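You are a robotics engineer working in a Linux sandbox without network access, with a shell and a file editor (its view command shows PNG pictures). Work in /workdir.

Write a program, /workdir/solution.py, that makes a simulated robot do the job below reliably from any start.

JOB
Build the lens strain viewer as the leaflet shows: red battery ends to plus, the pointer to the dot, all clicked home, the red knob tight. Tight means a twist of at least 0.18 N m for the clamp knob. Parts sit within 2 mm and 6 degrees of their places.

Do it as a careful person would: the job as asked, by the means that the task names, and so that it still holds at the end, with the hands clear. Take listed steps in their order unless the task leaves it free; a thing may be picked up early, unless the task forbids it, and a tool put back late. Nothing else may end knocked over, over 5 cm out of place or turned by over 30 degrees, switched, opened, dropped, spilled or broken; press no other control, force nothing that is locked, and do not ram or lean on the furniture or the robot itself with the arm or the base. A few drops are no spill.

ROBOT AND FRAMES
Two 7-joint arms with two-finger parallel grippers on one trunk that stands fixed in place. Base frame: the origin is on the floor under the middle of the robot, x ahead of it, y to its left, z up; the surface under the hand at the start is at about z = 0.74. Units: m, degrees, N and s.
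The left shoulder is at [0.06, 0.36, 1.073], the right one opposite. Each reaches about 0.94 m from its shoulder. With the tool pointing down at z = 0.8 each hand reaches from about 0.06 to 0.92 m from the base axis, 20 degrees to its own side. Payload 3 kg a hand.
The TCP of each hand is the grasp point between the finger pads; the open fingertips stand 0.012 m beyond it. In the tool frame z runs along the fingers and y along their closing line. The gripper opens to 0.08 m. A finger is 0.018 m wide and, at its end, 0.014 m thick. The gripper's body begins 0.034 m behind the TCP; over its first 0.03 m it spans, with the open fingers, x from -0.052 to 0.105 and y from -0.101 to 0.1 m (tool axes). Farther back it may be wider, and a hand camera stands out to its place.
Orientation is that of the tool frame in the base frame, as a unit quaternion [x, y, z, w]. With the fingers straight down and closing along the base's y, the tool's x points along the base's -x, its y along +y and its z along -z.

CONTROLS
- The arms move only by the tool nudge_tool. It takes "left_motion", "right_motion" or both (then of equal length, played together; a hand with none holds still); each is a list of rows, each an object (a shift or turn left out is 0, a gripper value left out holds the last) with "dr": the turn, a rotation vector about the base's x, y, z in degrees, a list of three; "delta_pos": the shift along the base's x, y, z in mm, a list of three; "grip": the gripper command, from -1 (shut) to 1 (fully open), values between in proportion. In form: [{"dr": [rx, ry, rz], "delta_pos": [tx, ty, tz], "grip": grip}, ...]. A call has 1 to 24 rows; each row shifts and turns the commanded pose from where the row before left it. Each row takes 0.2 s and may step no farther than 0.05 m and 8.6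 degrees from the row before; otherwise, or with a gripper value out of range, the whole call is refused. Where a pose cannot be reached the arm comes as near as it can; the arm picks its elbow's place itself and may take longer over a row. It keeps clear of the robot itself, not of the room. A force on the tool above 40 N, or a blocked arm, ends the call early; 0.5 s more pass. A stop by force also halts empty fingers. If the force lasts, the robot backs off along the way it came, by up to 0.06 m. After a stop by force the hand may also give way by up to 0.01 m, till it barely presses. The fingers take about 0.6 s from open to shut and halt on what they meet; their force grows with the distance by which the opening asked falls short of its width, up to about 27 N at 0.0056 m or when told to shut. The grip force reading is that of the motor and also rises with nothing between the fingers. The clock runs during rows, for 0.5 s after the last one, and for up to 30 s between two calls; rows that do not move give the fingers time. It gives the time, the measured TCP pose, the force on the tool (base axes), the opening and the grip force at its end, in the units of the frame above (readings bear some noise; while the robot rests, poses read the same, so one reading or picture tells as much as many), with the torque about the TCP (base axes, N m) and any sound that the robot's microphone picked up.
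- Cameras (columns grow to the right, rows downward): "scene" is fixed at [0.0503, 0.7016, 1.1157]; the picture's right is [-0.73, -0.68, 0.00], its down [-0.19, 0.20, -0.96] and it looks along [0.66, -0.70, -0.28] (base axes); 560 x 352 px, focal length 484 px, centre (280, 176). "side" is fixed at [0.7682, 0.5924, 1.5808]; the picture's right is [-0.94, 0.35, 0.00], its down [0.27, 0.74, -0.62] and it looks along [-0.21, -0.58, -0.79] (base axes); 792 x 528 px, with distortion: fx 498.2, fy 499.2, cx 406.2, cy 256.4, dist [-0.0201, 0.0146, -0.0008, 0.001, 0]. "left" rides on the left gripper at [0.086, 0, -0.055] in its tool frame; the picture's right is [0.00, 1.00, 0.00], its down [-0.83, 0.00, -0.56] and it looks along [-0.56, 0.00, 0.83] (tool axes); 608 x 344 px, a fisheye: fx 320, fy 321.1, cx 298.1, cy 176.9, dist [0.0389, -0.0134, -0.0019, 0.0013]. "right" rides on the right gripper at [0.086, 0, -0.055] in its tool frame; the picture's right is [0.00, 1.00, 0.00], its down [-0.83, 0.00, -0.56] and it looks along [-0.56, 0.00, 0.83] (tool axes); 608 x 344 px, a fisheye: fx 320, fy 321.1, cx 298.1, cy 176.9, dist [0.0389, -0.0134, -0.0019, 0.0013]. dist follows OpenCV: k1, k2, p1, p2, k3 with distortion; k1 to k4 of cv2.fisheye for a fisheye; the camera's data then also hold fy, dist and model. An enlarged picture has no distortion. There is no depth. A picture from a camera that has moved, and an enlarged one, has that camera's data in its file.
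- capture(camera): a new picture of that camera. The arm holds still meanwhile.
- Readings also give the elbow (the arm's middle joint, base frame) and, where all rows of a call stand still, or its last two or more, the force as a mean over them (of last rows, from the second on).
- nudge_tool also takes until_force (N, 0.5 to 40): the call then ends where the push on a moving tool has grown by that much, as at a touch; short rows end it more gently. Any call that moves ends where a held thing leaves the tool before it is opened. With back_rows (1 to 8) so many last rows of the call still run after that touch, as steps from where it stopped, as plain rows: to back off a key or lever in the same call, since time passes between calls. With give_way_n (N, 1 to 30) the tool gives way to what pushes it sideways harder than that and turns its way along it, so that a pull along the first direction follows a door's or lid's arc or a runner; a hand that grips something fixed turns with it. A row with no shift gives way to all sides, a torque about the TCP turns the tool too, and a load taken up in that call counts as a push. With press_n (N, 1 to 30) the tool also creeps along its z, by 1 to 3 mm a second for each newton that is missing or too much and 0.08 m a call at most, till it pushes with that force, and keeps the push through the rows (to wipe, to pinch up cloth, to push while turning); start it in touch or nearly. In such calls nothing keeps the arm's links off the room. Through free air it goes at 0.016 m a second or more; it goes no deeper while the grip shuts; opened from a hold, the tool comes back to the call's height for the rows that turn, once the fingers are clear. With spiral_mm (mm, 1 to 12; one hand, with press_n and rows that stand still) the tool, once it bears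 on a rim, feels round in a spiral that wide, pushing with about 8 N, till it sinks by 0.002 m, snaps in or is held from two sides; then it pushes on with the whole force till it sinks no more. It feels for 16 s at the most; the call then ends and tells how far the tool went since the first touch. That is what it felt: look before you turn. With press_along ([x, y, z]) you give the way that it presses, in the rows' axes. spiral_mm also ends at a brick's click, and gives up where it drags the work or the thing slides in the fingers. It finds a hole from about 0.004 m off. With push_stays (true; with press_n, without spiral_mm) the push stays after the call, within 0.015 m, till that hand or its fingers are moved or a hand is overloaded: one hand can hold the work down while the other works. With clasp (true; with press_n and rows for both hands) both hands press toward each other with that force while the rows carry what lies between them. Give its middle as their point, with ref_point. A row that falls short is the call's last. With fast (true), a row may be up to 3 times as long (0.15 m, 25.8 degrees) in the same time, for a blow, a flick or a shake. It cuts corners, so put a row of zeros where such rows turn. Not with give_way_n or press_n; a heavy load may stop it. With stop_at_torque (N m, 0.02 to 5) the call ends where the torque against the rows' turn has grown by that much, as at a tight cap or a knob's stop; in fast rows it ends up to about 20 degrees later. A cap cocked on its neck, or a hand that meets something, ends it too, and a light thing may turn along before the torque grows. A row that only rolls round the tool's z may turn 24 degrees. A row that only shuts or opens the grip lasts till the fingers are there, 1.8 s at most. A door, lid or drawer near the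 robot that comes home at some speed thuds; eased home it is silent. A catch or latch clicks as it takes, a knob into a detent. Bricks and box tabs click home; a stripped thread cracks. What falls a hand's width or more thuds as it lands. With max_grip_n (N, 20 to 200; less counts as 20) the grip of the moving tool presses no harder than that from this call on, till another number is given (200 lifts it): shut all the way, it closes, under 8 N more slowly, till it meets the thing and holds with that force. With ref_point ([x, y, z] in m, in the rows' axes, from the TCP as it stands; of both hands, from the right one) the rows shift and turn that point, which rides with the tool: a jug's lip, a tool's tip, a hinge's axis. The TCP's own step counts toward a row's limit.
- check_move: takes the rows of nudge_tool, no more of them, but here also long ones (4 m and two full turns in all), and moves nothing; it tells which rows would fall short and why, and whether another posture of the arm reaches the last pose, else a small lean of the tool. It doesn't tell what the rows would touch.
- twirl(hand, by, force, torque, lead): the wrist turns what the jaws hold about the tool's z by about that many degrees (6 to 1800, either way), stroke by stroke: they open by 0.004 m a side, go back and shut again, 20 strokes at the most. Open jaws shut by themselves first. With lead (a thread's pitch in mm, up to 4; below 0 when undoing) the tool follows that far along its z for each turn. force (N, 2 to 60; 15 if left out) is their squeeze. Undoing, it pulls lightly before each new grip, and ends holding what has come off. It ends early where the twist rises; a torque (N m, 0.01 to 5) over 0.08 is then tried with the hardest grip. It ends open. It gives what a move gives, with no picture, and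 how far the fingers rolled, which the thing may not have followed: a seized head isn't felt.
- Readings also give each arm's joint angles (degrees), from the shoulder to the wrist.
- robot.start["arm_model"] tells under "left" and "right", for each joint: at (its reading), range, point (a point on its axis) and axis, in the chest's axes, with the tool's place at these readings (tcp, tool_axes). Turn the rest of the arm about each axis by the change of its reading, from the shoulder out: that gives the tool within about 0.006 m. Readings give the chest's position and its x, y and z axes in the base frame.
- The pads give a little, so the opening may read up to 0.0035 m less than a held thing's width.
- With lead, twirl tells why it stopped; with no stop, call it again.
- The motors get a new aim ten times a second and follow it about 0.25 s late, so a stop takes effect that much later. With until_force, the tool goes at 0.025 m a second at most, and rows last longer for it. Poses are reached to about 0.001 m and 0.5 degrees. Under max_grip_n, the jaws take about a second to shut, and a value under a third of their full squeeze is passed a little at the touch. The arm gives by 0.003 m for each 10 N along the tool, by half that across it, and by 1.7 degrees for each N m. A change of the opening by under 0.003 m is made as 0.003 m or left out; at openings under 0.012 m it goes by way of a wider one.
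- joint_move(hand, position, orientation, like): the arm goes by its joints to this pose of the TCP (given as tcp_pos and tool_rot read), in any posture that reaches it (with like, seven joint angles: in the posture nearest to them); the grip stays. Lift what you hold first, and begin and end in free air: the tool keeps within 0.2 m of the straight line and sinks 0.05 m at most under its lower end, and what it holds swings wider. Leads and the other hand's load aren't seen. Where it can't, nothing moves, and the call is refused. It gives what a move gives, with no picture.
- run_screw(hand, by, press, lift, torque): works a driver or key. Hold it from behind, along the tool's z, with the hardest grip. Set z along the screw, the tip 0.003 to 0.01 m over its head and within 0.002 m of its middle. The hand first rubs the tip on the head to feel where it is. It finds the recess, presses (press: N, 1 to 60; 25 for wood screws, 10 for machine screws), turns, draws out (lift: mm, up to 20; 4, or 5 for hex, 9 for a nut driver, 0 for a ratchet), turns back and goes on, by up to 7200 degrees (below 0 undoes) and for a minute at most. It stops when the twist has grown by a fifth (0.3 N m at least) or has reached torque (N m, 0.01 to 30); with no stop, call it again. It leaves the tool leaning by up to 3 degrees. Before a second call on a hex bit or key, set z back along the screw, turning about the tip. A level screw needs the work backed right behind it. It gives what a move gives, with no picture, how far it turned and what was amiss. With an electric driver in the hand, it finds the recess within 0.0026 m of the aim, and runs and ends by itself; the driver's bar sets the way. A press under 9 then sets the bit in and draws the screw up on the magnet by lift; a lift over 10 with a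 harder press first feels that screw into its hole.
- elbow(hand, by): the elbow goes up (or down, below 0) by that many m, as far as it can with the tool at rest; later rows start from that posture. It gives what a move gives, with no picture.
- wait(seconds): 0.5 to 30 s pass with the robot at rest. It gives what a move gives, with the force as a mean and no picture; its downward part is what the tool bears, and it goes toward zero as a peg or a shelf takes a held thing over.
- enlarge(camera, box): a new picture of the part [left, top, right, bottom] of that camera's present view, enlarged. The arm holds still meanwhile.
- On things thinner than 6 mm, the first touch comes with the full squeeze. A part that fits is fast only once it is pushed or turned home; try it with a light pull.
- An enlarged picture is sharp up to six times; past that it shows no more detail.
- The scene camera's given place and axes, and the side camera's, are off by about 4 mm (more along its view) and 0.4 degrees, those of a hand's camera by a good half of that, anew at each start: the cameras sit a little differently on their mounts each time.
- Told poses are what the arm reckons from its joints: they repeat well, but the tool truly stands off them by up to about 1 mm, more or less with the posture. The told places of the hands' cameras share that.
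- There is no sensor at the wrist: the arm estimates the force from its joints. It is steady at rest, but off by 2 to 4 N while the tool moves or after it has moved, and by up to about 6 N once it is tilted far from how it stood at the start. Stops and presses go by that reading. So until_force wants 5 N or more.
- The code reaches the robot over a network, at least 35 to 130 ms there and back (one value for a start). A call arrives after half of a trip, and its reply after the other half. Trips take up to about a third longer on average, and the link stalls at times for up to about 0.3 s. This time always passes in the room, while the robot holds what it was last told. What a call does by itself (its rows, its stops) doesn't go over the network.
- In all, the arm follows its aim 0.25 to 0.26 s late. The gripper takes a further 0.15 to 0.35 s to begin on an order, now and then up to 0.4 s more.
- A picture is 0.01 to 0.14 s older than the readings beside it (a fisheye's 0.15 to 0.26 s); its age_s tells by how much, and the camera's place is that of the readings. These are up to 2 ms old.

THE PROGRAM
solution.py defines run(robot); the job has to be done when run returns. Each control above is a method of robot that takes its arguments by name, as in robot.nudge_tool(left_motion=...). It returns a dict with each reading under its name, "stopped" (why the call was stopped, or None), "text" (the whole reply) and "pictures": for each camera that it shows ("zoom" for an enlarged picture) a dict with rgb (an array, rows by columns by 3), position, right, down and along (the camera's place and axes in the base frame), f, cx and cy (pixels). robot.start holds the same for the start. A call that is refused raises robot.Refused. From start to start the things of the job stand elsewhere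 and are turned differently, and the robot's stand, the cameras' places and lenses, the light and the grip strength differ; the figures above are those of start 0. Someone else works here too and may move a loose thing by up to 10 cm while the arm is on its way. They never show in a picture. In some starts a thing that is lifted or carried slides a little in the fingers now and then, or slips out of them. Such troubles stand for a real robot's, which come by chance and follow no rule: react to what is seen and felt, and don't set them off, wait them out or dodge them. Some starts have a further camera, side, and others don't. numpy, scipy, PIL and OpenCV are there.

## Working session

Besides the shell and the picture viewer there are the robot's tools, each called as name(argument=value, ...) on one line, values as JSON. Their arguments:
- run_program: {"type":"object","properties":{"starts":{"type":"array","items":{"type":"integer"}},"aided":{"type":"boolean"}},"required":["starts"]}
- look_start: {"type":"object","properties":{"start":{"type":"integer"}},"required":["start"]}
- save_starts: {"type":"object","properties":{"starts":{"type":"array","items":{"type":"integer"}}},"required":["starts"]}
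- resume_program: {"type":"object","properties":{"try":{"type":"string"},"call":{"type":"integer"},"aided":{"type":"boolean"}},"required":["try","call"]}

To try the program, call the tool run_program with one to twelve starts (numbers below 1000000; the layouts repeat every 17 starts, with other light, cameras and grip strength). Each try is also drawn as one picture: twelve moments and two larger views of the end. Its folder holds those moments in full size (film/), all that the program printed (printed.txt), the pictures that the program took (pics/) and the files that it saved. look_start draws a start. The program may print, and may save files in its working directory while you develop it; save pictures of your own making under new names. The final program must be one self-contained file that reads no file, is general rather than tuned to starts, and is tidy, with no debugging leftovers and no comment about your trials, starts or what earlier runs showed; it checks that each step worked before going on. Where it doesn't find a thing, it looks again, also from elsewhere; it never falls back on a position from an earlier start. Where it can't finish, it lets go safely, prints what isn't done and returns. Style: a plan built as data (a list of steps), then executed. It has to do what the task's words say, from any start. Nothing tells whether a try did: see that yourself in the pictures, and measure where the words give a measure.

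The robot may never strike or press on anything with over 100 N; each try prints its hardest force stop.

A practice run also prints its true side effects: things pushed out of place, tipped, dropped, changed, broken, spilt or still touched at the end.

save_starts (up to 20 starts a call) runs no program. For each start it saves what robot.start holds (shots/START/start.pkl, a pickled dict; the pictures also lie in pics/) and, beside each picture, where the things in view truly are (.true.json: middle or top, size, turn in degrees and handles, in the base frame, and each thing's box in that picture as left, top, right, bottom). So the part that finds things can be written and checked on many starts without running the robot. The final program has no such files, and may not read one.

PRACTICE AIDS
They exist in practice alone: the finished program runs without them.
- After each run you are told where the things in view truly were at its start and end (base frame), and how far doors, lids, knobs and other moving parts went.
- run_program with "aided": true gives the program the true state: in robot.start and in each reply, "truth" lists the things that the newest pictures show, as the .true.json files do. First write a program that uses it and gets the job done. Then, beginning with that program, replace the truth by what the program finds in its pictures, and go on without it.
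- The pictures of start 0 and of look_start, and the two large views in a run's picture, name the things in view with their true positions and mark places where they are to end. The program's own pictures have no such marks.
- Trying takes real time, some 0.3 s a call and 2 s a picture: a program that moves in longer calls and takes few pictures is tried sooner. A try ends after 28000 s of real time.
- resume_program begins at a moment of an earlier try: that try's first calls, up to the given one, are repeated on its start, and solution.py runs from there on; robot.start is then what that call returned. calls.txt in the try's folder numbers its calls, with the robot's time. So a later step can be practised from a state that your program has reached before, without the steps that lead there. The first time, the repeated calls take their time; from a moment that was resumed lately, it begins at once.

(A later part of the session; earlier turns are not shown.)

```bash
cd /workdir && cat src/f_find.py
```

```text
# ---------------------------------------------------------------- finding things in pictures

def grid(xs, ys, zs):
    return np.stack(np.meshgrid(xs, ys, zs, indexing="ij"), -1).reshape(-1, 3)


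def outline(half_x, half_y, z, count=6):
    """Points on a level rectangle."""
    points = grid(np.linspace(-half_x, half_x, count), np.linspace(-half_y, half_y, count), [z])
    return points[(np.abs(points[:, :2]) > (half_x - 1, half_y - 1)).any(1)]


def sweep(views, probes, around, spans, turned):
    """Seeks the level pose near `around` at which the probes, (colour, sign, points), agree best with the views."""
    def agreement(places, yaw):
        total = 0
        for colour, sign, points in probes:
            points = places[:, None] + apply(turn(Z, yaw), points)
            hits = sum(view.read((2 * view.colours()[colour] - 1) * view.colours()["seen"], points) for view in views)
            seen = sum(view.read(view.colours()["seen"], points) for view in views)
            total = total + sign * (hits / (seen + 0.2)).mean(1)
        return total / len(probes)

    place, yaw = around[:3, 3], heading(around[:3, 0])
    for spans, turned, step, turn_step in ((spans, turned, 10, 6), ((9, 9), 6, 2, 1.5)):
        places = place + grid(*(np.arange(-span, span + 1, step) for span in spans), [0])
        yaws = yaw + np.arange(-turned, turned + 0.1, turn_step)
        scores = np.array([agreement(places, each) for each in yaws])
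        k, j = np.unravel_index(scores.argmax(), scores.shape)
        place, yaw = places[j], yaws[k]
    return shift(*place) @ turn(Z, yaw), scores.max()


def likeness(view, kind, bodies, site=None):
    """A map that is 1 on the part's colours, -1 on the ground, and 0 where known bodies leave the matter open."""
    maps = view.colours()
    own = np.max([maps[colour] for colour in kind.colours], 0)
    ground = np.max([maps[colour] for colour in {"table", "wood", "white"} - kind.colours], 0)
    blind = view.cover(bodies, kind.colours | {"any"})
    if site is not None:
        around = site + np.r_[outline(kind.shape.reach / 2, kind.shape.reach / 2, 0, 3), np.zeros((1, 3))]
        standing = [body for body in bodies if body[0] not in (LEFT_BOARD, RIGHT_BOARD)]
        blind |= view.cover([body for body in standing if not in_sight(around, view.eye, [body], -2).all()])
    seen = maps["seen"] * (1 - cv2.dilate(blind, np.ones((5, 5), np.uint8)))
    return (own - ground) * seen, seen


def sites(views, kind, bodies, area, height, count=4):
    """The places at a height over a polygon of the table where most of the part's colour lies."""
    low, step = area.min(0) - 20, 3
    xs, ys = (np.arange(a, b, step) for a, b in zip(low, area.max(0) + 20))
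    ground = grid(xs, ys, [TABLE_HEIGHT + height]).reshape(len(xs), len(ys), 3)
    own, seen = 0, 0
    for view in views:
        like, open_to_view = likeness(view, kind, bodies)
        own, seen = own + view.read(np.maximum(like, 0), ground), seen + view.read(open_to_view, ground)
    inside = cv2.fillConvexPoly(np.zeros(own.shape, np.uint8), ((area - low) / step)[:, ::-1].astype(np.int32), 1)
    own = (own / (seen + 0.5)) ** 2 * cv2.dilate(inside, np.ones((7, 7), np.uint8))
    spread = kind.shape.reach / 2 / step
    density = cv2.GaussianBlur(own, (0, 0), spread) - 0.7 * cv2.GaussianBlur(own, (0, 0), 2 * spread)
    peaks = (density == cv2.dilate(density, np.ones((7, 7), np.uint8))) & (density > 0.01)
    return ground[peaks][np.argsort(-density[peaks])[:count]]


class Window:
    """A view's likeness map round a site, redrawn on a plane that faces the camera, to try outlines on."""

    def __init__(self, view, kind, bodies, site, leeway):
        self.kind, self.eye, self.plane = kind, view.eye, frame(site, site - view.eye)
        self.pitch = kind.shape.reach / 22
        self.half, self.slack = 30, int(np.ceil(1.5 * leeway / self.pitch))
        ticks = np.arange(-self.half - self.slack, self.half + self.slack + 1) * self.pitch
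        points = apply(self.plane, grid(ticks, ticks, [0])).reshape(len(ticks), len(ticks), 3).swapaxes(0, 1)
        like, seen = likeness(view, kind, bodies, site)
        blur = max(0.4 * self.pitch * view.scale(site), 0.5)
        self.like = view.read(cv2.GaussianBlur(like, (0, 0), blur), points)
        self.weight = view.read(seen, points)[self.slack:-self.slack, self.slack:-self.slack].mean()

    def draw(self, canvas, points, value):
        p, eye = apply(inverse(self.plane), points), apply(inverse(self.plane), self.eye)
        pixels = p[:, :2] * eye[2] / (eye[2] - p[:, 2:]) / self.pitch + self.half
        cv2.fillConvexPoly(canvas, cv2.convexHull((pixels * 8).astype(np.int32)), value, cv2.LINE_8, 3)

    def scores(self, T, shifts):
        """How well the part's outline at the pose fits, for each shift of that pose."""
        body = np.zeros((2 * self.half + 1,) * 2, np.float32)
        for colour, piece in self.kind.shape.pieces:
            if colour:
                self.draw(body, apply(T, piece), 1)
        body = cv2.blur(body, (2, 2), anchor=(0, 0)) * cv2.blur(body, (2, 2))
        template = 2 * body - cv2.dilate(body, np.ones((7, 7), np.uint8))
        for x, z, radius in self.kind.hollows:
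            middle = apply(T, (x, 0, z))
            if ((self.eye - middle) @ T[:3, 2] > 0) == (z > 0):
                self.draw(template, apply(T, mark(disc(radius), x, 0, z)), 0)
        match = cv2.matchTemplate(self.like, template, cv2.TM_CCORR) / np.abs(template).sum()
        at = (shifts @ self.plane[:3, :2] / self.pitch + self.slack).astype(np.float32)
        return cv2.remap(match, at[None, :, 0], at[None, :, 1], cv2.INTER_LINEAR)[0]


def outlines_at(site, views, kind, bodies, leeway=14):
    """The poses near a site at which the part's outline fits the views, best first, with their scores."""
    windows = [Window(view, kind, bodies, site, leeway) for view in views if view.holds(view.project(site))]
    windows = sorted((w for w in windows if w.weight > 0.3), key=lambda w: -w.weight)[:4]
    if not windows:
        return []
    weight = max(sum(w.weight for w in windows), 1.2)

    def best(axes, shifts):
        T = shift(*site) @ axes @ shift(*-kind.shape.middle)
        lowest = min(apply(T, piece)[:, 2].min() for _, piece in kind.shape.pieces) + shifts[:, 2]
        scores = sum(w.scores(T, shifts) for w in windows) / weight - 0.03 * np.maximum(TABLE_HEIGHT - 1 - lowest, 0)
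        return scores.max(), axes, shifts[scores.argmax()]

    ticks = np.arange(-leeway, leeway + 1, 2.0)
    everywhere = grid(ticks, ticks, ticks)
    found = sorted((best(axes, everywhere) for axes in kind.poses), key=lambda f: -f[0])
    chosen = []
    for score, axes, by in found:
        alike = [angle(axes[:3, 2], other[:3, 2]) if kind.round else apart(axes, other)[1] for _, other, _ in chosen]
        if min(alike, default=180) > 30 and score > found[0][0] - 0.12 and len(chosen) < 4:
            chosen.append((score, axes, by))
    near, refined = grid(*[np.arange(-3, 3.1, 0.75)] * 3), []
    for _, axes, by in chosen:
        turns = grid((-6, 0, 6), (-6, 0, 6), [0] if kind.round else (-3, 0, 3))
        score, axes, by = max((best(axes @ twist(np.r_[0, 0, 0, v]), by + near) for v in turns), key=lambda f: f[0])
        refined.append((shift(*site + by) @ axes @ shift(*-kind.shape.middle), score))
    return sorted(refined, key=lambda f: -f[1])


def stripe(views, T, z, bodies):
    """The heading and the contrast of the brightest radial stripe on a face of the dimmer knob; None if not in sight."""
    middle, out = apply(T, (0, 0, z)), T[:3, 2] * (1 if z else -1)
    views = [view for view in views if angle(view.eye - middle, out) < 82 and view.holds(view.project(middle), 20)
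             and in_sight(middle[None] + out, view.eye, bodies + view.hand)[0]]
    if not views:
        return None

    def light(view, points):
        return view.sample(view.project(apply(T, points))).mean(2)

    along, across, headings = np.arange(3, 9.5, 0.5), np.arange(-3, 3.05, 0.1), np.arange(0, 360, 2.0)
    spokes = np.stack([apply(turn(Z, a), grid(along, [0], [z])) for a in headings])
    shine = np.mean([light(view, spokes) for view in views], 0)
    shine = np.quantile(shine - np.median(shine, 0), 0.3, axis=1)
    found = headings[cv2.GaussianBlur(np.tile(shine, 3), (0, 0), 3).ravel()[180:360].argmax()]
    band = apply(turn(Z, found), grid(along, across, [z])).reshape(len(along), len(across), 3)
    slopes, strengths = [], []
    for view, side in product(views, (1, -1)):
        rise = side * np.gradient(light(view, band), axis=1)
        weights = np.maximum(rise - 0.6 * rise.max(1, keepdims=True), 1e-9)
        slopes.append(theilslopes(weights @ across / weights.sum(1), along)[0])
        strengths.append(rise.max(1).min() ** 2 + 1e-9)
    return found + np.degrees(np.arctan(np.average(slopes, weights=strengths))), shine.max()


def pins(views, T, bodies):
    """The heading of the lamp's pins, or None. They are measured against its body in each view on its own."""
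    places = [fit(LAMP, T, [view], (1.2, 0.6, 0.4), (1, 1, 1, 0.1, 0.1, 0.1), others=bodies).T for view in views]
    best = max((fit(PINS, turn(Z, a), views, (1.2, 0.6, 0.4), (0.05, 0.05, 0.3, 0.1, 0.1, 10), others=[(LAMP, T), *bodies],
                    riding=places) for a in range(0, 180, 15)), key=lambda match: match.surplus)
    return heading(best.T[:3, 0]) if best.surplus > 8 else None


def keyed(views, kind, T, bodies):
    """The pose turned about its z so that the pointer or the pins lie as the views show; None if they don't show."""
    spin = 0
    if kind.shape is DIMMER:
        found = stripe(views, T, 16.2, bodies)
        spin = found[0] if found and found[1] > 0.1 else None
    elif kind.shape is LAMP:
        spin = pins(views, T, bodies)
    return None if spin is None else T @ turn(Z, spin)


def paintwork(views, kind, T, bodies):
    """From -1 to 1, how well a part of two colours shows them where the pose has them."""
    votes = [0.0]
    for solid in kind.shape.solids[:2] if len(kind.colours) > 1 else ():
        other, = kind.colours - {solid.colour}
        points = apply(T, solid.surface(2))
        for view in views:
            shown = points[in_sight(points, view.eye, [(kind.shape, T), *bodies, *view.hand], -0.1)]
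            if len(shown) > 8:
                votes.append(view.read(view.colours()[solid.colour] - 3 * view.colours()[other], shown[None]).mean())
    return np.clip(np.mean(votes), -1, 1)


def right_way_up(views, kind, T, bodies):
    """From -1 to 1, how well the stripe, the pins or the colours agree with the end that the pose has on top."""
    if kind.shape is DIMMER:
        faces = [(sign, stripe(views, T, z, bodies)) for sign, z in ((1, 16), (-1, 0))]
        return np.clip(sum(sign * (2 * ramp(face[1], 0.08, 0.2) - 1) for sign, face in faces if face), -1, 1)
    near = [view for view in views if np.linalg.norm(view.eye - T[:3, 3]) < 220]
    pinned = kind.shape is LAMP and len(near) > 0 and pins(near, T, bodies) is not None
    return 0.7 * paintwork(views, kind, T, bodies) + 0.3 if pinned else paintwork(views, kind, T, bodies)


def likeliest(views, kind, starts, bodies, leeway, axes=None):
    """The best fit from several starts close to each other, of which the first is the expected one."""
    matches = [fit(kind.shape, T, views, (2.5, 1.5, 0.8, 0.4), leeway, axes, bodies) for T in starts]
    return max(matches, key=lambda m: m.share + m.surplus / 1000 + 0.4 * paintwork(views, kind, m.T, bodies)
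               + 0.12 * (m is matches[0]))


def settle(views, kind, starts, bodies, widths=(4, 2.5, 1.5, 0.8, 0.5)):
    """Fits the part from each start and keeps the best fit; a round part is then tried end over end, too."""
    def fitted(T):
        return fit(kind.shape, T, views, widths, (6, 6, 6, 12, 12, 12), others=bodies)

    matches = sorted(map(fitted, starts), key=lambda m: -m.surplus)[:2]
    if kind.round:
        over = shift(*kind.shape.middle) @ turn(Y, 180) @ shift(*-kind.shape.middle)
        matches += [fitted(match.T @ over) for match in matches]
        matches.append(fitted(max(matches[len(matches) // 2:], key=lambda m: m.surplus).T @ over))
    most = max(abs(match.surplus) for match in matches) + 1e-6
    return max(matches, key=lambda m: m.surplus / most + 0.4 * right_way_up(views, kind, m.T, bodies))


def seek(views, kind, bodies, places):
    """The best fit of the part at any of the places, or None."""
    middle, rated = kind.shape.middle, []
    for site in places:
        outlines = outlines_at(site, views, kind, bodies)
        if not outlines or outlines[0][1] < 0.25:
            continue
        there = shift(*apply(outlines[0][0], middle))
        tilts = [turn(Z, yaw) @ turn(Y, tilt) for tilt in (24, 50, 90) for yaw in range(0, 360, 60)]
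        usual = [there @ turn(Y, kind.rests[0]) @ shift(*-middle)] * kind.round
        match = settle(views, kind, [T for T, _ in outlines] + usual, bodies)
        if kind.round and match.share < 0.75 and outlines[0][1] > 0.5:
            match = settle(views, kind, [match.T] + [there @ tilt @ shift(*-middle) for tilt in tilts], bodies)
        rated.append((outlines[0][1] + match.share, match))
        if rated[-1][0] > 1.45:
            break
    score, match = max(rated, key=lambda r: r[0], default=(0, None))
    return match if score > 0.95 and match.share > 0.45 else None


HOUSING_PROBES = [("white", 1, outline(61, 80, 0)), ("white", -1, outline(86, 107, -38))]
BOARD_PROBES = [("wood", 1, outline(116, 116, 0, 8)), ("wood", -1, outline(137, 137, -12, 8))]
LEAFLET_PROBES = [("grey", 1, apply(turn(Y, 27), grid([0], np.linspace(-200, 200, 11), (8, 40)))),
                  ("table", 1, grid([-12], np.linspace(-200, 200, 11), [0])),
                  ("grey", 1, apply(turn(Y, 27), grid([0], (-203, 203), (8, 25, 45)))),
                  ("table", 1, grid((-5, 5), (-222, 222), [0]))]


def find_housing(views, riders):
    """The housing's pose, or None. The riders are the bodies built onto it, in its frame."""
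    T, score = sweep(views, HOUSING_PROBES, shift(600, 0, TABLE_HEIGHT + 38), (260, 260), 90)
    matches = [fit_about(HOUSING, start, views, 6, 0.85, (8, 5, 3, 1.5), (9, 9, 4, 1, 1, 5),
                         others=[(shape, start @ at) for shape, at in riders]) for start in (T, T @ turn(Z, 180))]
    best = max(matches, key=lambda match: match.share)
    level = shift(*best.T[:2, 3], TABLE_HEIGHT + 38) @ turn(Z, heading(best.T[:3, 0]))
    return level if score > 0.3 and best.share > 0.6 else None


def find_board(views, shape, around):
    T, score = sweep(views, BOARD_PROBES, around, (130, 130), 42)
    return fit_about(shape, T, views, 4, 0.66, (3, 1.5, 0.8), (9, 9, 0.1, 0.01, 0.01, 5)).T if score > 0.4 else None


def find_leaflet(views, around):
    T, score = sweep(views, LEAFLET_PROBES, around, (120, 220), 36)
    return T if score > 0.3 else None


def table_outline(views):
    """The convex outline of as much of the green table as the views show."""
    corners = []
    for view in views:
        green = cv2.erode(np.uint8(view.colours()["table"] * view.colours()["seen"] > 0.7), np.ones((9, 9), np.uint8))
        patches, _ = cv2.findContours(green, cv2.RETR_EXTERNAL, cv2.CHAIN_APPROX_SIMPLE)
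        corners += [view.on_level(p[:, 0], TABLE_HEIGHT)[:, :2] for p in patches if cv2.contourArea(p) > 8000]
    return cv2.convexHull(np.concatenate(corners).astype(np.float32))[:, 0]
```

```bash
cd /workdir && cat src/g_arm.py src/h_room.py
```

```text
# ---------------------------------------------------------------- an arm

class Trouble(Exception):
    """A move or a step did not go as planned."""


class Lost(Trouble):
    """A trouble against which another attempt won't help."""


STILL = {"delta_pos": [0, 0, 0]}
Load = namedtuple("Load", "name shape T width")  # a held part, its pose in the tool frame, its width between the fingers


class Chain:
    """The joints of one arm. Its postures keep the elbow near its highest."""
    READINESS = np.array([1, 1, 0.05, 1, 0.5, 1, 1])

    def __init__(self, model, chest):
        self.at = np.array(model["at"])
        self.low, self.high = np.array(model["range"]).T
        self.low[3] = 22
        self.points = apply(chest, np.array(model["point"]) * 1000)
        self.axes = unit(model["axis"]) @ chest[:3, :3].T
        x, _, z = model["tool_axes"]
        self.tool = chest @ frame(np.array(model["tcp"]) * 1000, z, np.array(x))

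    def forward(self, joints):
        """The tool's pose, and a point on the axis and the axis of each joint."""
        turns = Rotation.from_rotvec(self.axes * np.radians(joints - self.at)[:, None]).as_matrix()
        T, points, axes = np.eye(4), np.empty((7, 3)), np.empty((7, 3))
        for k, (p, R) in enumerate(zip(self.points, turns)):
            points[k], axes[k] = T[:3, :3] @ p + T[:3, 3], T[:3, :3] @ self.axes[k]
            T = T @ pose(p - R @ p, R)
        return T @ self.tool, points, axes

    def guess(self, goal):
        joints = np.array([0, 20, 0, 105, 0, 60, 0.0])
        joints[0] = heading(goal[:3, 3] - self.points[0]) * np.sign(self.axes[0, 2])
        joints[6] = wrap(heading(goal[:3, 1]) - heading(self.forward(joints)[0][:3, 1])) * np.sign(self.axes[6, 2])
        return joints

    def solve(self, goal, slack=6, near=None):
        """The joint angles for a tool pose, or None where a joint would have less than that slack."""
        joints = self.guess(goal) if near is None else np.array(near)
        for _ in range(40):
            T, points, axes = self.forward(joints)
            miss = np.r_[(goal[:3, 3] - T[:3, 3]) / 300, cv2.Rodrigues(goal[:3, :3] @ T[:3, :3].T)[0].ravel()]
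            if np.abs(miss).max() < 0.003:
                middle = (self.low + self.high) / 2
                joints = wrap(joints - middle) + middle
                return joints if self.slack(joints) > slack else None
            J = np.c_[np.cross(axes, T[:3, 3] - points) / 300, axes].T
            step = np.degrees(self.READINESS * (np.linalg.solve(J * self.READINESS @ J.T + 1e-3 * np.eye(6), miss) @ J))
            joints += step * min(1, 20 / np.abs(step).max())
        return None

    def slack(self, joints):
        return np.minimum(joints - self.low, self.high - joints).min()

    def links(self, joints):
        """Centres and radii of balls that cover the elbow, the forearm and the wrist."""
        tool, points, axes = self.forward(joints)
        elbow = [points[3] + 65 * axes[3], points[3] - 65 * axes[3]]
        forearm = np.linspace(points[3], points[4], 6)
        wrist = [points[5] + 70 * axes[5], points[5] - 55 * axes[5], apply(tool, (0, 0, -210))]
        return np.r_[elbow, forearm, wrist], np.r_[np.full(8, 68), 58, 58, 58]


class Arm:
    """One arm with its gripper and camera.

    `aim` follows the pose that the arm was last told to hold, `mount` is how far the camera sits off its told place,
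    and `idle` is the force that the arm read before its last touch.
    """

    def __init__(self, link, side):
        self.link, self.side = link, side
        self.out = 1 if side == "left" else -1
        start = link.robot.start
        chest = pose(np.array(start["chest position"]) * 1000, np.array(start["chest axes"]).T)
        self.chain = Chain(start["arm_model"][side], chest)
        self.lens = start["pictures"][side]
        self.mount, self.cast = np.eye(4), None
        self.aim, self.idle = self.tool, np.zeros(3)
        self.load = None

    def reading(self, name):
        return np.array(self.link.reading[f"{self.side}_{name}"], float)

    @property
    def tool(self):
        return pose(self.reading("tcp_pos") * 1000, Rotation.from_quat(self.reading("tool_rot")).as_matrix())

    @property
    def joints(self):
        return self.reading("joint angles")

    @property
    def gap(self):
        return float(self.reading("finger_gap")) * 1000

    @property
    def holds(self):
        return self.load is not None and self.gap > self.load.width / 2

    def nudge(self, rows, **options):
        """Plays rows; gives the reason of an early end, or None."""
        for first in range(0, len(rows), 24):
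            self.link.call("nudge_tool", **{f"{self.side}_motion": rows[first:first + 24]}, **options)
            if self.link.reading["stopped"]:
                self.aim = self.tool
                return self.link.reading["stopped"]
        return None

    def rows_through(self, poses, step):
        rows, here = [], self.aim
        for goal in poses:
            move = np.r_[goal[:3, 3] - here[:3, 3], untwist(goal @ inverse(here))[3:]]
            count = int(np.ceil(max(np.linalg.norm(move[:3]) / step, np.linalg.norm(move[3:]) / 8, 1e-6)))
            rows += [{"delta_pos": list(move[:3] / count), "dr": list(move[3:] / count)}] * count
            here = goal
        return rows

    def follow(self, poses, step=40, **options):
        """Moves through the poses; gives the reason of an early end, or None."""
        rows = self.rows_through(poses, step)
        self.aim = poses[-1]
        return self.nudge(rows, **options)

    def move(self, poses, step=40, **options):
        """Moves through free air and makes sure of the arrival."""
        for _ in range(3):
            stop = self.follow(poses, step, **options)
            if stop:
                raise Trouble(f"the {self.side} arm was stopped: {stop}")
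            distance, turned = apart(self.tool, poses[-1])
            if distance < 2.5 and turned < 1.5:
                return
            self.aim, poses = self.tool, poses[-1:]
            if distance > 25 or turned > 8:
                break
        raise Trouble(f"the {self.side} arm fell short of its pose")

    def swing(self, joints, goal):
        """Goes by the joints to a pose in free air, in the given posture; where that is refused, the same way by rows."""
        try:
            self.link.call("joint_move", hand=self.side, position=list(goal[:3, 3] / 1000), like=list(joints),
                           orientation=list(Rotation.from_matrix(goal[:3, :3]).as_quat()))
        except Trouble:
            way = [self.chain.forward(each)[0] for each in np.linspace(self.joints, joints, 7)[1:-1]]
            return self.move([*way, goal], 25)
        self.aim = goal
        if self.link.reading["stopped"] or apart(self.tool, goal)[0] > 10:
            self.aim = self.tool
            raise Trouble(f"the {self.side} arm was stopped: {self.link.reading['stopped']}")

    def slide(self, by, step=10, **options):
        return self.follow([shift(*by) @ self.aim], step, **options)

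    def trim(self, goal, within=0.3, free=None, tries=5):
        """Works off what the arm misses of a pose close by, but for a miss along `free`."""
        for attempt in range(tries):
            miss = goal[:3, 3] - self.tool[:3, 3]
            spin = untwist(goal @ inverse(self.tool))[3:]
            across = miss if free is None else miss - free * (miss @ free)
            if np.linalg.norm(across) < within and np.linalg.norm(miss) < 1.2 and np.linalg.norm(spin) < 0.5:
                return
            gain = 1.0 if attempt == 0 and np.linalg.norm(miss) > 1.5 else 0.7
            axes = twist(np.r_[0, 0, 0, gain * spin])[:3, :3] @ self.aim[:3, :3]
            self.follow([pose(self.aim[:3, 3] + gain * miss, axes)], 5)

    def rest(self, rows=2):
        self.nudge([STILL] * rows)

    def feel(self, by, force=7, step=2):
        """Slides till the push grows by that force; tells whether it did."""
        self.idle = self.reading("force")
        stop = self.slide(by, step, until_force=force)
        if self.load and not self.holds:
            raise Trouble(f"the {self.load.name} slipped out of the fingers")
        return stop is not None

    def press(self, enough):
        """Pushes down ever harder, till that is enough or the push is 31 N; tells whether it was enough.

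        Under load the arm gives outward about its shoulder, which would jam the part, so it is steered against that.
        """
        if enough():
            return True
        self.rest(2)
        start = self.tool[:3, 3]
        out = (start - self.chain.points[0]) * (1, 1, 0)
        way = -Z - out * (self.chain.points[0, 2] - start[2]) / (out @ out)
        for _ in range(16):
            force = self.reading("force")
            if enough() or np.linalg.norm(force) > 31:
                break
            aside = 0.7 * (start - self.tool[:3, 3] + 0.25 * (force - self.idle)) * (1, 1, 0)
            rows = self.rows_through([shift(*2 * way + aside) @ self.aim], 1.2)
            self.aim = shift(*2 * way + aside) @ self.aim
            self.nudge(rows + [STILL] * 2)
        self.follow([pose(self.tool[:3, 3], self.aim[:3, :3])], 3)
        return enough()

    def open_to(self, gap):
        """Moves the fingers; once more if they were halted by a stop. Tells whether they got their way."""
        return any(self.nudge([{"grip": float(np.clip(gap / 40 - 1, -1, 1))}]) is None for _ in range(2))

    def look(self, point, radius):
        """An enlarged picture of what lies within the radius of a point."""
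        lens = self.lens
        p = apply(inverse(self.tool @ LENS @ self.mount), point)
        off = np.arctan2(np.hypot(p[0], p[1]), p[2])
        bent = off * (1 + sum(k * off ** (2 * i + 2) for i, k in enumerate(lens["dist"])))
        middle = np.array([lens["cx"], lens["cy"]]) + lens["f"] * bent * unit(p[:2])
        size = np.array(lens["rgb"].shape[1::-1], float)
        middle = np.clip(middle, 12, size - 12)
        half = np.minimum(max(45, lens["f"] * np.arctan(radius / np.linalg.norm(p))), np.minimum(middle, size - middle))
        box = [float(v) for v in np.r_[middle - half, middle + half].round(2)]
        picture = self.link.robot.enlarge(camera=self.side, box=box)["pictures"]["zoom"]
        view = View(picture)
        view.tool = pose(self.tool[:3, 3], (view.T @ inverse(LENS))[:3, :3])
        view.T = view.tool @ LENS @ self.mount
        if self.cast is None:
            self.cast = table_tint(view.rgb)
        view.hand, view.cast = fingers(view.tool, self.gap), self.cast
        return view


class Link:
    """The robot, its newest readings and the number of clicks that it has heard."""

    def __init__(self, robot):
        self.robot, self.reading, self.clicks = robot, robot.start, 0

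    def call(self, name, **arguments):
        try:
            self.reading = getattr(self.robot, name)(**arguments)
        except self.robot.Refused as refusal:
            raise Trouble(f"{name} was refused: {refusal}") from None
        self.clicks += any(word in str(self.reading.get("heard")) for word in ("snap", "click"))
        return self.reading



# ---------------------------------------------------------------- the room and the ways through it

class Room:
    """What is known to stand on the table, as (shape, pose) by name, the table's outline and the parts built in.

    `tried` holds the tool poses at which the part in work has been gripped so far.
    """

    def __init__(self):
        self.things, self.area, self.built, self.tried = {}, None, [], []

    def bodies(self, *but):
        return [body for name, body in self.things.items() if name not in but]

    def place(self, name):
        return self.things[name][1]

    def middle(self, name):
        return apply(self.place(name), self.things[name][0].middle)

    def riders(self):
        """The built parts as bodies in the housing's frame."""
        return [(self.things[name][0], inverse(self.place("housing")) @ self.place(name)) for name in self.built]

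    def put_housing(self, T):
        self.things.update({name: (shape, T @ at) for name, (shape, at) in zip(self.built, self.riders())})
        self.things["housing"] = (HOUSING, T)

    def correct(self, name, T):
        if name == "housing":
            self.put_housing(T)
        else:
            self.things[name] = (self.things[name][0], T)

    def space(self, points, *but, limit=22):
        """How far each point is from anything. A wall is to the table's right, and a table with things on it to its left."""
        space = np.minimum(clearance(points, self.bodies(*but), limit), points[:, 2] - TABLE_HEIGHT)
        if self.area is None:
            return space
        left = np.maximum(self.area[:, 1].max() - points[:, 1], points[:, 2] - TABLE_HEIGHT - 200)
        return np.minimum(space, np.minimum(points[:, 1] - self.area[:, 1].min(), left))

    def hand_space(self, tool, gap, *but):
        """The least space round the fingers, or round the palm, which is to keep 3 mm farther off."""
        space = self.space(apply(tool, finger_points(gap)), *but).min()
        return space if space < 0 else min(space, self.space(apply(tool, PALM.points), *but).min() - 3)

    def open_above(self, tool, gap, *but):
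        """Whether the hand can sink from high up to just over a pose."""
        return all(self.hand_space(shift(z=up) @ tool, gap, *but) > 1 for up in (20, 38, 58, 80, 105, 135))

    def load_space(self, arm, tool):
        return self.space(apply(tool @ arm.load.T, arm.load.shape.points)).min() if arm.load else np.inf

    def arm_space(self, arm, joints):
        centres, radii = arm.chain.links(joints)
        return (self.space(centres, limit=90) - radii).min()

    def posture(self, arm, tool):
        """The joint angles with which the arm reaches the pose and keeps clear, or None."""
        joints = arm.chain.solve(tool)
        return joints if joints is not None and self.arm_space(arm, joints) > 5 else None

    def route(self, arm, goal):
        """The lowest clear way to the goal: the pose to rise to, the pose to sink from, and the postures for them.

        Both poses are above any loose part, so that one which is not on record is not struck. If need be, they also
        lie inward, away from a wall.
        """
        def space(tool):
            return min(self.hand_space(tool, arm.gap), self.load_space(arm, tool))

        points = np.r_[finger_points(arm.gap), PALM.points]
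        if arm.load:
            points = np.r_[points, apply(arm.load.T, arm.load.shape.points)]
        ups = [max(0, TABLE_HEIGHT + 52 - apply(T, points)[:, 2].min()) for T in (arm.aim, goal)]
        least = min(0, self.arm_space(arm, arm.joints) - 4)
        for inward, rise in product((0, 40), (0, 15, 30, 50, 75, 105, 140, 180, 230, 290)):
            height = min(arm.aim[2, 3], goal[2, 3]) + rise
            first, last = (shift(0, -inward * np.sign(T[1, 3]), max(up, height - T[2, 3])) @ T
                           for up, T in zip(ups, (arm.aim, goal)))
            ends = arm.chain.solve(first, -3, arm.joints), arm.chain.solve(last, 2)
            if ends[0] is None or ends[1] is None:
                continue
            count = int(max(np.abs(ends[1] - ends[0]).max() / 8, apart(first, last)[0] / 20)) + 2
            legs = [(last, goal), (first, arm.aim)] if inward else [(last, goal)]
            if all(space(arm.chain.forward(joints)[0]) > 12 and self.arm_space(arm, joints) > least
                   for joints in np.linspace(*ends, count)) \
                    and all(space(blend(high, low, share)) > min(0.5, space(low) - 0.5)
                            for high, low in legs for share in (0.25, 0.5, 0.75, 0.9)):
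                return first, last, ends
        raise Trouble(f"the {arm.side} arm has no clear way")

    def vantages(self, arm, point, distance, count, *but, pitches=(0, -14, 16)):
        """Tool poses, with little travel between them, from which the camera sees a point from different sides."""
        around = point + grid((-8, 8), (-8, 8), [4])
        options = []
        for pitch in pitches:
            for yaw in range(0, 360, 20):
                tool = looking_at(point, distance, yaw, pitch)
                eye = apply(tool, LENS[:3, 3])
                joints = self.posture(arm, tool) if self.hand_space(tool, 80) > 13 else None
                if joints is not None and arm.chain.slack(joints) > 10:
                    shown = in_sight(around, eye, self.bodies(*but)).mean()
                    options.append((tool, joints, eye - point, 100 * shown - (pitch - pitches[0]) ** 2 / 45))
        chosen, joints = [], arm.joints
        while options and len(chosen) < count:
            scores = [worth - np.abs(other - joints).max() / 8 + min([55] + [angle(way, c[2]) for c in chosen])
                      for _, other, way, worth in options]
            chosen.append(options.pop(int(np.argmax(scores))))
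            joints = chosen[-1][1]
        return [option[0] for option in chosen]
```

```bash
cd /workdir && cat src/i_grip.py src/j_scout.py
```

```text
# ---------------------------------------------------------------- choosing a grip

# The tool in the part's frame, the opening on the part and on the way to it, and where the part is to go.
Hold = namedtuple("Hold", "grip width opening goal price")
LEANS = {lean: turn(Y, 180 + lean) for lean in range(-180, 180, 6)}


def way_in(tool):
    """The direction, as near to straight down as can be, in which the open fingers pass a part."""
    return unit(-Z + tool[:3, 1] * tool[2, 1])


def awkward(arm, tool):
    """A small price for turning the hand away from the middle of its range."""
    return abs(wrap(heading(tool[:3, 1]) - 90 + 45 * arm.out)) / 30


def true_grips(kind, T):
    """Gives (price, grasp, lean, grip) for the grips across a part's axis at which the fingers point down."""
    level = turn(Z, heading(T[2, :2]) if kind.round and np.hypot(*T[2, :2]) > 0.06 else 0)
    for spin, (lean, leaning) in product(np.arange(0, 360, kind.spin), LEANS.items()):
        axes = level @ turn(Z, spin) @ leaning
        tool = T @ axes
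        if tool[2, 2] < -0.55 and abs(tool[2, 1]) < 0.45:
            price = 0.2 * angle(tool[:3, 2], -Z) + 40 * abs(tool[2, 1])
            for grasp, (back, more) in product(kind.grasps, ((0, 0), (1.5, 7), (3, 18))):
                grip = pose(apply(level, grasp.point) - (grasp.depth + back) * axes[:3, 2], axes[:3, :3])
                yield price + grasp.price + more, grasp, lean, grip


def rough_grips(shape, T):
    """Gives (price, width, grip) for grips on a part from any side, where the fingers meet it on nearly opposite points."""
    middle, points = apply(T, shape.middle), apply(T, shape.points)
    for yaw, pitch, aside, depth in product(range(0, 360, 8), (0, 20, -20, 40), (0, 3, -3, 6, -6), (5, 8)):
        tool = upright(middle, yaw, pitch) @ shift(aside, 0, -depth)
        between = apply(inverse(tool), points)
        between = between[(np.abs(between[:, 0]) < 9) & (np.abs(between[:, 2] - 3) < 9)]
        if len(between) > 20 and np.ptp(between[:, 1]) < 72:
            low, high = between[:, 1].min(), between[:, 1].max()
            left, right = (between[np.abs(between[:, 1] - end) < 0.7].mean(0) for end in (low, high))
            price = 0.3 * abs(pitch) + 3 * abs(aside) + 2 * (depth - 5) + angle(right - left, Y)
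            yield price, high - low, inverse(T) @ tool @ shift(y=(low + high) / 2)


def opening_for(room, arm, name, grip, width, margin):
    """The widest handy opening with which the hand can come to a grip, and a price for the lack of space; or None."""
    shape, T = room.things[name]
    tool = T @ grip
    if room.hand_space(tool, width, name) < margin or shape.distance(apply(grip, PALM.points)).min() < 2:
        return None
    way = [shift(*-back * way_in(tool)) @ tool for back in (0, 3, 14, 26, 40)]
    for play, price in ((9, 0), (6, 5), (4, 12), (2.5, 25)):
        opening = min(80, width + 2 * play)
        if all(room.hand_space(each, opening, name) > margin for each in way) \
                and shape.distance(apply(grip, finger_points(opening))).min() > 1:
            reached = all(room.posture(arm, each) is not None for each in (way[0], way[-1])) \
                and room.open_above(way[-1], opening, name)
            return (opening, price + 6 * max(0, 3.5 - room.hand_space(way[1], opening, name))) if reached else None
    return None


def choose_hold(errand, margin):
    """The cheapest hold with which an errand can be done, or None. Tool poses that were tried before cost more."""
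    room, arm, name = errand.room, errand.arm, errand.name

    def extra(tool):
        return awkward(arm, tool) + 30 * sum(d < 12 and a < 14 for d, a in (apart(tool, other) for other in room.tried))

    options = [(price + extra(room.place(name) @ grip), width, grip) for price, width, grip in errand.grips() if price < np.inf]
    best = Hold(None, None, None, None, np.inf)
    for price, width, grip in sorted(options, key=lambda option: option[0]):
        if price >= best.price:
            break
        way = opening_for(room, arm, name, grip, width, margin)
        if way:
            opening, tight = way
            more, goal = errand.goal(grip, width, margin, best.price - price - tight)
            if goal is not None:
                best = Hold(grip, width, opening, goal, price + tight + more)
    return best if best.price < np.inf else None


class Errand:
    """What an arm is to do with a part. It puts a price on each grasp, and on each pose at which the part may end."""
    margin = 1.0

    def __init__(self, room, arm, name):
        self.room, self.arm, self.name, self.kind = room, arm, name, kind_of(name)
        self.known = {}

    def grips(self):
        """Gives (price, width, grip) for each grip that may serve."""
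        for price, grasp, lean, grip in true_grips(self.kind, self.room.place(self.name)):
            yield price + self.price(grasp, lean), grasp.width, grip

    def fits(self, tool, width, margin):
        """Whether the arm can come down to this pose and let go there."""
        key = (tool.round(1) + 0.0).tobytes(), margin
            self.known[key] = self.room.hand_space(tool, width + 5, self.name) > min(margin, self.margin) \
                and all(self.room.posture(self.arm, shift(z=up) @ tool) is not None for up in (0, 70)) \
                and self.room.open_above(tool, width + 5, self.name)

    def goal(self, grip, width, margin, budget=np.inf):
        """The price and the pose of the cheapest end that the hand can reach with this grip."""
        for price, T in sorted(self.goals(grip), key=lambda goal: goal[0]) if budget > 0 else ():
            if price < budget and self.fits(T @ grip, width, margin) and self.leads_on(T):
                return price, T
        return np.inf, None

    def leads_on(self, T):
        return True


class Building(Errand):
    """The errand of taking a part to its seat, with the tool leaning by so much at most."""
    margin = 0.3

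    def __init__(self, room, arm, name, seat, lean):
        super().__init__(room, arm, name)
        self.seat, self.lean = seat, lean

    def price(self, grasp, lean):
        tilt = angle(self.seat[:3, 2], Z)
        lean = min(abs(wrap(lean - tilt)), abs(wrap(lean + tilt)))
        return 0.8 * lean if grasp.price < 20 and lean < self.lean + 1 else np.inf

    def goals(self, grip):
        seat = self.seat if self.kind.period else self.seat @ turn(Z, -heading(grip[:3, 1]))
        for a in np.arange(0, 360, self.kind.period or 15):
            tool = seat @ turn(Z, a) @ grip
            if abs(tool[2, 1]) < 0.02 and tool[2, 2] < -0.5:
                yield awkward(self.arm, tool), seat @ turn(Z, a)


class Moving(Errand):
    """The errand of setting a part down on a free spot near a point, so that it can be taken better from there."""

    def __init__(self, room, arm, name, near):
        super().__init__(room, arm, name)
        self.spots = free_spots(room, arm, name, near)

    def pitches(self, lean):
        """Gives (price, pitch) for the tool at which the part comes down on, or nearly on, a side that it rests on."""
        return [(70 * rank + 2 * abs(off), pitch) for rank, tilt in enumerate(self.kind.rests) for off in range(-18, 19, 6)
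                for pitch in {wrap(lean + tilt + off), wrap(lean - tilt + off)} if -55 < pitch < 43]

    def price(self, grasp, lean):
        return min(self.pitches(lean), default=[np.inf])[0]

    def leads_on(self, T):
        """Whether a part that is to stand upright could be stood up from this pose."""
        if self.kind.rests[0] or T[2, 2] > 0.5:
            return True
        tool = upright(apply(T, self.kind.shape.middle) + 6 * Z, heading(T[:3, 2]), 48)
        return self.room.hand_space(tool, 60, self.name) > 1 and self.room.open_above(tool, 60, self.name) \
            and all(self.room.posture(self.arm, shift(z=up) @ tool) is not None for up in (0, 40))

    def attitudes(self, grip):
        """Gives (further price, pitch) for the tool as it sets the part down."""
        lean = round(heading((-grip[2, 2], grip[2, 0])))
        return [(price - self.price(None, lean), pitch) for price, pitch in self.pitches(lean)]

    def goals(self, grip):
        for (price, pitch), yaw in product(self.attitudes(grip), range(0, 360, 45)):
            T = upright((0, 0, 0), yaw, pitch) @ inverse(grip)
            low = np.r_[apply(T, self.kind.shape.middle)[:2], apply(T, self.kind.shape.points)[:, 2].min()]
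            for rank, spot in enumerate(self.spots):
                yield price + 3 * rank + awkward(self.arm, T @ grip), shift(*spot - low) @ T


class Freeing(Moving):
    """The errand of taking a hemmed-in part with whatever grip there is space for, and setting it down as it lay."""

    def __init__(self, room, arm, name, near):
        super().__init__(room, arm, name, near)
        fresh = [spot for spot in self.spots if all(np.linalg.norm(spot - tool[:3, 3]) > 50 for tool in room.tried)]
        self.spots = fresh or self.spots

    def grips(self):
        return rough_grips(self.kind.shape, self.room.place(self.name))

    def attitudes(self, grip):
        tool = self.room.place(self.name) @ grip if self.name in self.room.things else self.arm.tool
        return [(0, heading((-tool[2, 2], tool[2, 0])))]

    def leads_on(self, T):
        return True


def free_spots(room, arm, name, near):
    """Flat spots for a part near a point, with space round them, and away from tall things that would cramp the hand."""
    shape = kind_of(name).shape
    spots = grid(*(np.arange(a, b, 20.0) for a, b in zip(room.area.min(0), room.area.max(0))), [TABLE_HEIGHT])
    reach = np.linalg.norm(spots[:, :2] - arm.chain.points[0, :2], axis=1)
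    spots = spots[(reach > 400) & (reach < 680)]
    space = np.array([cv2.pointPolygonTest(room.area, (float(x), float(y)), True) - 20 for x, y, _ in spots])
    for board, place in (body for body in room.bodies() if body[0] in (LEFT_BOARD, RIGHT_BOARD)):
        inside = 125 - np.abs(apply(inverse(place), spots)[:, :2]).max(1)
        spots[inside > 0, 2] = place[2, 3]
        space = np.minimum(space, np.abs(inside) + 15)
    points = np.concatenate([apply(place, other.points) for other, place in room.bodies(name)])
    low, tall = (KDTree(np.r_[points[points[:, 2] > TABLE_HEIGHT + height, :2], [(0, 0)]]).query(spots[:, :2])[0]
                 for height in (13, 55))
    space = np.minimum(space, low) - shape.reach
    headroom = np.minimum(tall + 50, np.minimum(spots[:, 1] - room.area[:, 1].min(), room.area[:, 1].max() - spots[:, 1]))
    worth = np.minimum(space, 50) + 0.4 * np.minimum(headroom, 190) - 0.06 * np.linalg.norm(spots - near, axis=1)
    chosen = []
    for k in np.argsort(-worth):
        if space[k] > 10 and len(chosen) < 5 and all(np.linalg.norm(spots[k] - c) > 70 for c in chosen):
            chosen.append(spots[k])
    return chosen


# ---------------------------------------------------------------- looking round

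# Big parts come first, so that a small one of the same colour is not taken for a piece of them.
SEARCH_ORDER = ("column", "filter arm", "cover", "battery 1", "battery 2", "eyepiece", "teal ring", "yellow ring",
                "diffuser cup", "clamp knob", "lamp", "dimmer knob")


class Scout:
    """Moves the arms, one at a time, and keeps the record of the room up to date with their cameras."""

    def __init__(self, robot):
        self.link, self.room = Link(robot), Room()
        self.arms = [Arm(self.link, side) for side in ("left", "right")]
        self.parked, self.calibrated = set(), set()
        self.last_seen, self.heading_known = {}, False

    def travel(self, arm, goal):
        first, last, ends = self.room.route(arm, goal)
        if apart(first, arm.aim)[0] > 0.5:
            arm.move([first], 25)
        stages = int(np.abs(ends[1] - ends[0])[:6].max() / 60) + 1
        for joints in np.linspace(*ends, stages + 1)[1:-1]:
            arm.swing(joints, arm.chain.forward(joints)[0])
        arm.swing(ends[1], last)
        if apart(last, goal)[0] > 0.5:
            arm.move([goal], 5, until_force=12)
        arm.rest(1)

    def park(self, *but):
        for arm in self.arms:
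            if arm not in but and arm not in self.parked:
                self.travel(arm, upright((450, 380 * arm.out, 1200)))
                self.parked.add(arm)

    def go(self, arm, goal):
        self.park(arm)
        self.parked.discard(arm)
        self.travel(arm, goal)

    def arms_for(self, point):
        """The arms, first the one on whose side of the housing the point lies."""
        return self.arms if point[1] > self.room.place("housing")[1, 3] else self.arms[::-1]

    def look_round(self, arm, point, distance, radius, count, *but, **options):
        """Gives views of a point from different sides, one after the other."""
        for tool in self.room.vantages(arm, point, distance, count, *but, **options):
            self.go(arm, tool)
            yield arm.look(point, radius)

    def look_from_above(self, arm, point, yaw, pitch):
        """A wide view of the table round a point, or None if the arm can't get there."""
        tool = looking_at(point, 400, yaw * arm.out, pitch)
        if self.room.posture(arm, tool) is None or self.room.hand_space(tool, 80) < 13:
            return None
        self.go(arm, tool)
        return arm.look(point, 270)

    def fit_housing(self, views, hiding=()):
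        """Moves the housing's record onto views that show it about where it was; tells whether they do."""
        match = fit_about(HOUSING, self.room.place("housing"), views, 5, 0.8, (5, 3, 1.5, 0.8, 0.4),
                          (5, 5, 0.05, 0.01, 0.01, 3), others=[*self.room.bodies("housing"), *hiding])
        if match.share > 0.55:
            self.room.put_housing(match.T)
        return match.share > 0.55

    def calibrate(self, arm, views):
        """Works out how the camera sits on its mount, and the housing's pose, from views of the housing."""
        housing = self.room.place("housing")
        matches = [(view, fit_about(HOUSING, housing, [view], 6, 0.85, (8, 5, 3, 1.5, 0.8, 0.5))) for view in views]
        matches = [(view, match) for view, match in matches if match.share > 0.72]
        if len(matches) < 3:
            return False

        def placed(x):
            return housing @ shift(*x[6:9]) @ turn(Z, x[9])

        def misses(x):
            each = [untwist(inverse(placed(x)) @ view.T @ twist(x[:6]) @ inverse(view.T) @ match.T) for view, match in matches]
            return np.r_[(each / np.array([0.3, 0.3, 0.3, 0.1, 0.1, 0.07])).ravel(),
                         x[:6] / [2, 2, 2.5, 0.25, 0.25, 0.25], x[8] / 0.5]

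        x = least_squares(misses, np.zeros(10)).x
        arm.mount = twist(x[:6])
        self.calibrated.add(arm)
        self.room.put_housing(placed(x))
        return True

    def seek_housing(self, arm):
        """Finds the housing anew, from afar and then from close by; gives the wide view."""
        for x, yaw in ((600, -60), (540, -100), (660, -30), (600, -140)):
            view = self.look_from_above(arm, np.array([x, 0, TABLE_HEIGHT + 20]), yaw, 5)
            T = view and find_housing([view], self.room.riders())
            if T is None:
                continue
            self.room.put_housing(T)
            if arm in self.calibrated:
                if self.fit_housing(list(self.look_round(arm, T[:3, 3], 230, 125, 2, "housing"))):
                    return view
            elif self.calibrate(arm, list(self.look_round(arm, T[:3, 3], 210, 125, 4, "housing"))):
                view.T = view.T @ arm.mount
                return view
        raise Trouble("the housing is not in sight")

    def survey(self, turned=0):
        """Looks over the whole table and records anew all that is loose."""
        room, views = self.room, []
        for arm, board, shape in zip(self.arms, ("left board", "right board"), (LEFT_BOARD, RIGHT_BOARD)):
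            views.append(self.seek_housing(arm))
            side = shift(*room.place("housing")[:3, 3] + (-10, 290 * arm.out, -18))
            wide = [self.look_from_above(arm, side[:3, 3], yaw + turned, pitch) for yaw, pitch in ((0, 8), (-90, 18), (-180, 18))]
            wide = [view for view in wide if view]
            T = find_board(wide, shape, room.place(board) if board in room.things else shift(-25, 0, -8) @ side)
            if T is not None:
                room.things[board] = (shape, T)
            views += wide
        if "leaflet" not in room.things:
            T = find_leaflet(views, room.place("housing") @ shift(200, 0, -38))
            room.things.update({} if T is None else {"leaflet": (LEAFLET, T)})
            room.area = table_outline(views)
        loose = [name for name in SEARCH_ORDER if name not in room.built]
        for name in loose:
            room.things.pop(name, None)
        for heights in ([20], [48, 75]):
            for name in loose:
                if name not in room.things:
                    self.spot(name, views, heights)

    def spot(self, name, views, heights):
        """Seeks a part in wide views, with its middle at about these heights over the table, and records it.

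        The tall column counts as standing in its holder unless it is seen elsewhere, so that the arms keep off there.
        """
        room, kind = self.room, kind_of(name)
        match = None
        if kind.shape is COLUMN and "left board" in room.things:
            held = room.place("left board") @ shift(70, -80, 2.3)
            match = fit_about(COLUMN, held, views, 3, 0.6, (2, 1, 0.6), (2, 2, 1, 0.5, 0.5, 1), others=room.bodies())
        for height in heights:
            if match is None or match.share < 0.45:
                match = seek(views, kind, room.bodies(), sites(views, kind, room.bodies(), room.area, height)) or match
        if match:
            room.things[name] = (kind.shape, match.T)

    def look_about(self, name):
        """Seeks a part round the place where it was last seen."""
        if name in self.last_seen:
            point = np.r_[self.last_seen[name][:2], TABLE_HEIGHT + 20]
            views = list(self.look_round(self.arms_for(point)[0], point, 310, 170, 3, pitches=(14, 0, 26)))
            self.spot(name, views, [20, 48, 75])

    def inspect(self, name):
        """Fits a loose part from close by; gives the views, or None if it is not where the record has it."""
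        room, kind = self.room, kind_of(name)
        point, views, bodies = room.middle(name), [], room.bodies(name)
        upright_lamp = kind.shape is LAMP and room.place(name)[2, 2] > 0.5
        self.last_seen[name] = point
        for arm in self.arms_for(point):
            for view in self.look_round(arm, point, 150 + 1.2 * kind.shape.reach, kind.shape.reach + 25, 4 - len(views),
                                        name, pitches=(-36, -28, -20, -5) if upright_lamp else (0, -14, 16)):
                views.append(view)
                if len(views) < 2:
                    continue
                match = settle(views, kind, [room.place(name)], bodies)
                if match.share < 0.8:
                    match = max(match, seek(views, kind, bodies, [point]) or match, key=lambda m: m.surplus)
                if match.share < 0.4:
                    del room.things[name]
                    return None
                T = self.key(views, kind, match.T, bodies)
                room.things[name] = (kind.shape, match.T if T is None else T)
                self.heading_known = T is not None
                if match.share > (0.75, 0.65, 0.5)[len(views) - 2] and (self.heading_known or len(views) == 4):
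                    return views
        del room.things[name]
        return None

    def key(self, views, kind, T, bodies):
        """The pose of a loose part, turned as its pointer or its pins lie; None if that can't be told."""
        if kind.shape is LAMP and "right board" in self.room.things:
            holder = self.room.place("right board") @ shift(-85, 85, 8)
            if apart(holder, T)[0] < 4 and T[2, 2] > 0.98:
                return frame(T[:3, 3], T[:3, 2], holder[:3, 0])
        return keyed(views, kind, T, bodies) if T[2, 2] > 0.4 else T

    def locate(self, name):
        """Makes sure of a loose part's pose, with ever wider searches; gives close views of it."""
        for search in (lambda: None, lambda: self.look_about(name), self.survey, lambda: self.survey(-40)):
            search()
            views = name in self.room.things and self.inspect(name)
            if views:
                return views
        raise Lost(f"the {name} is nowhere in sight")
```

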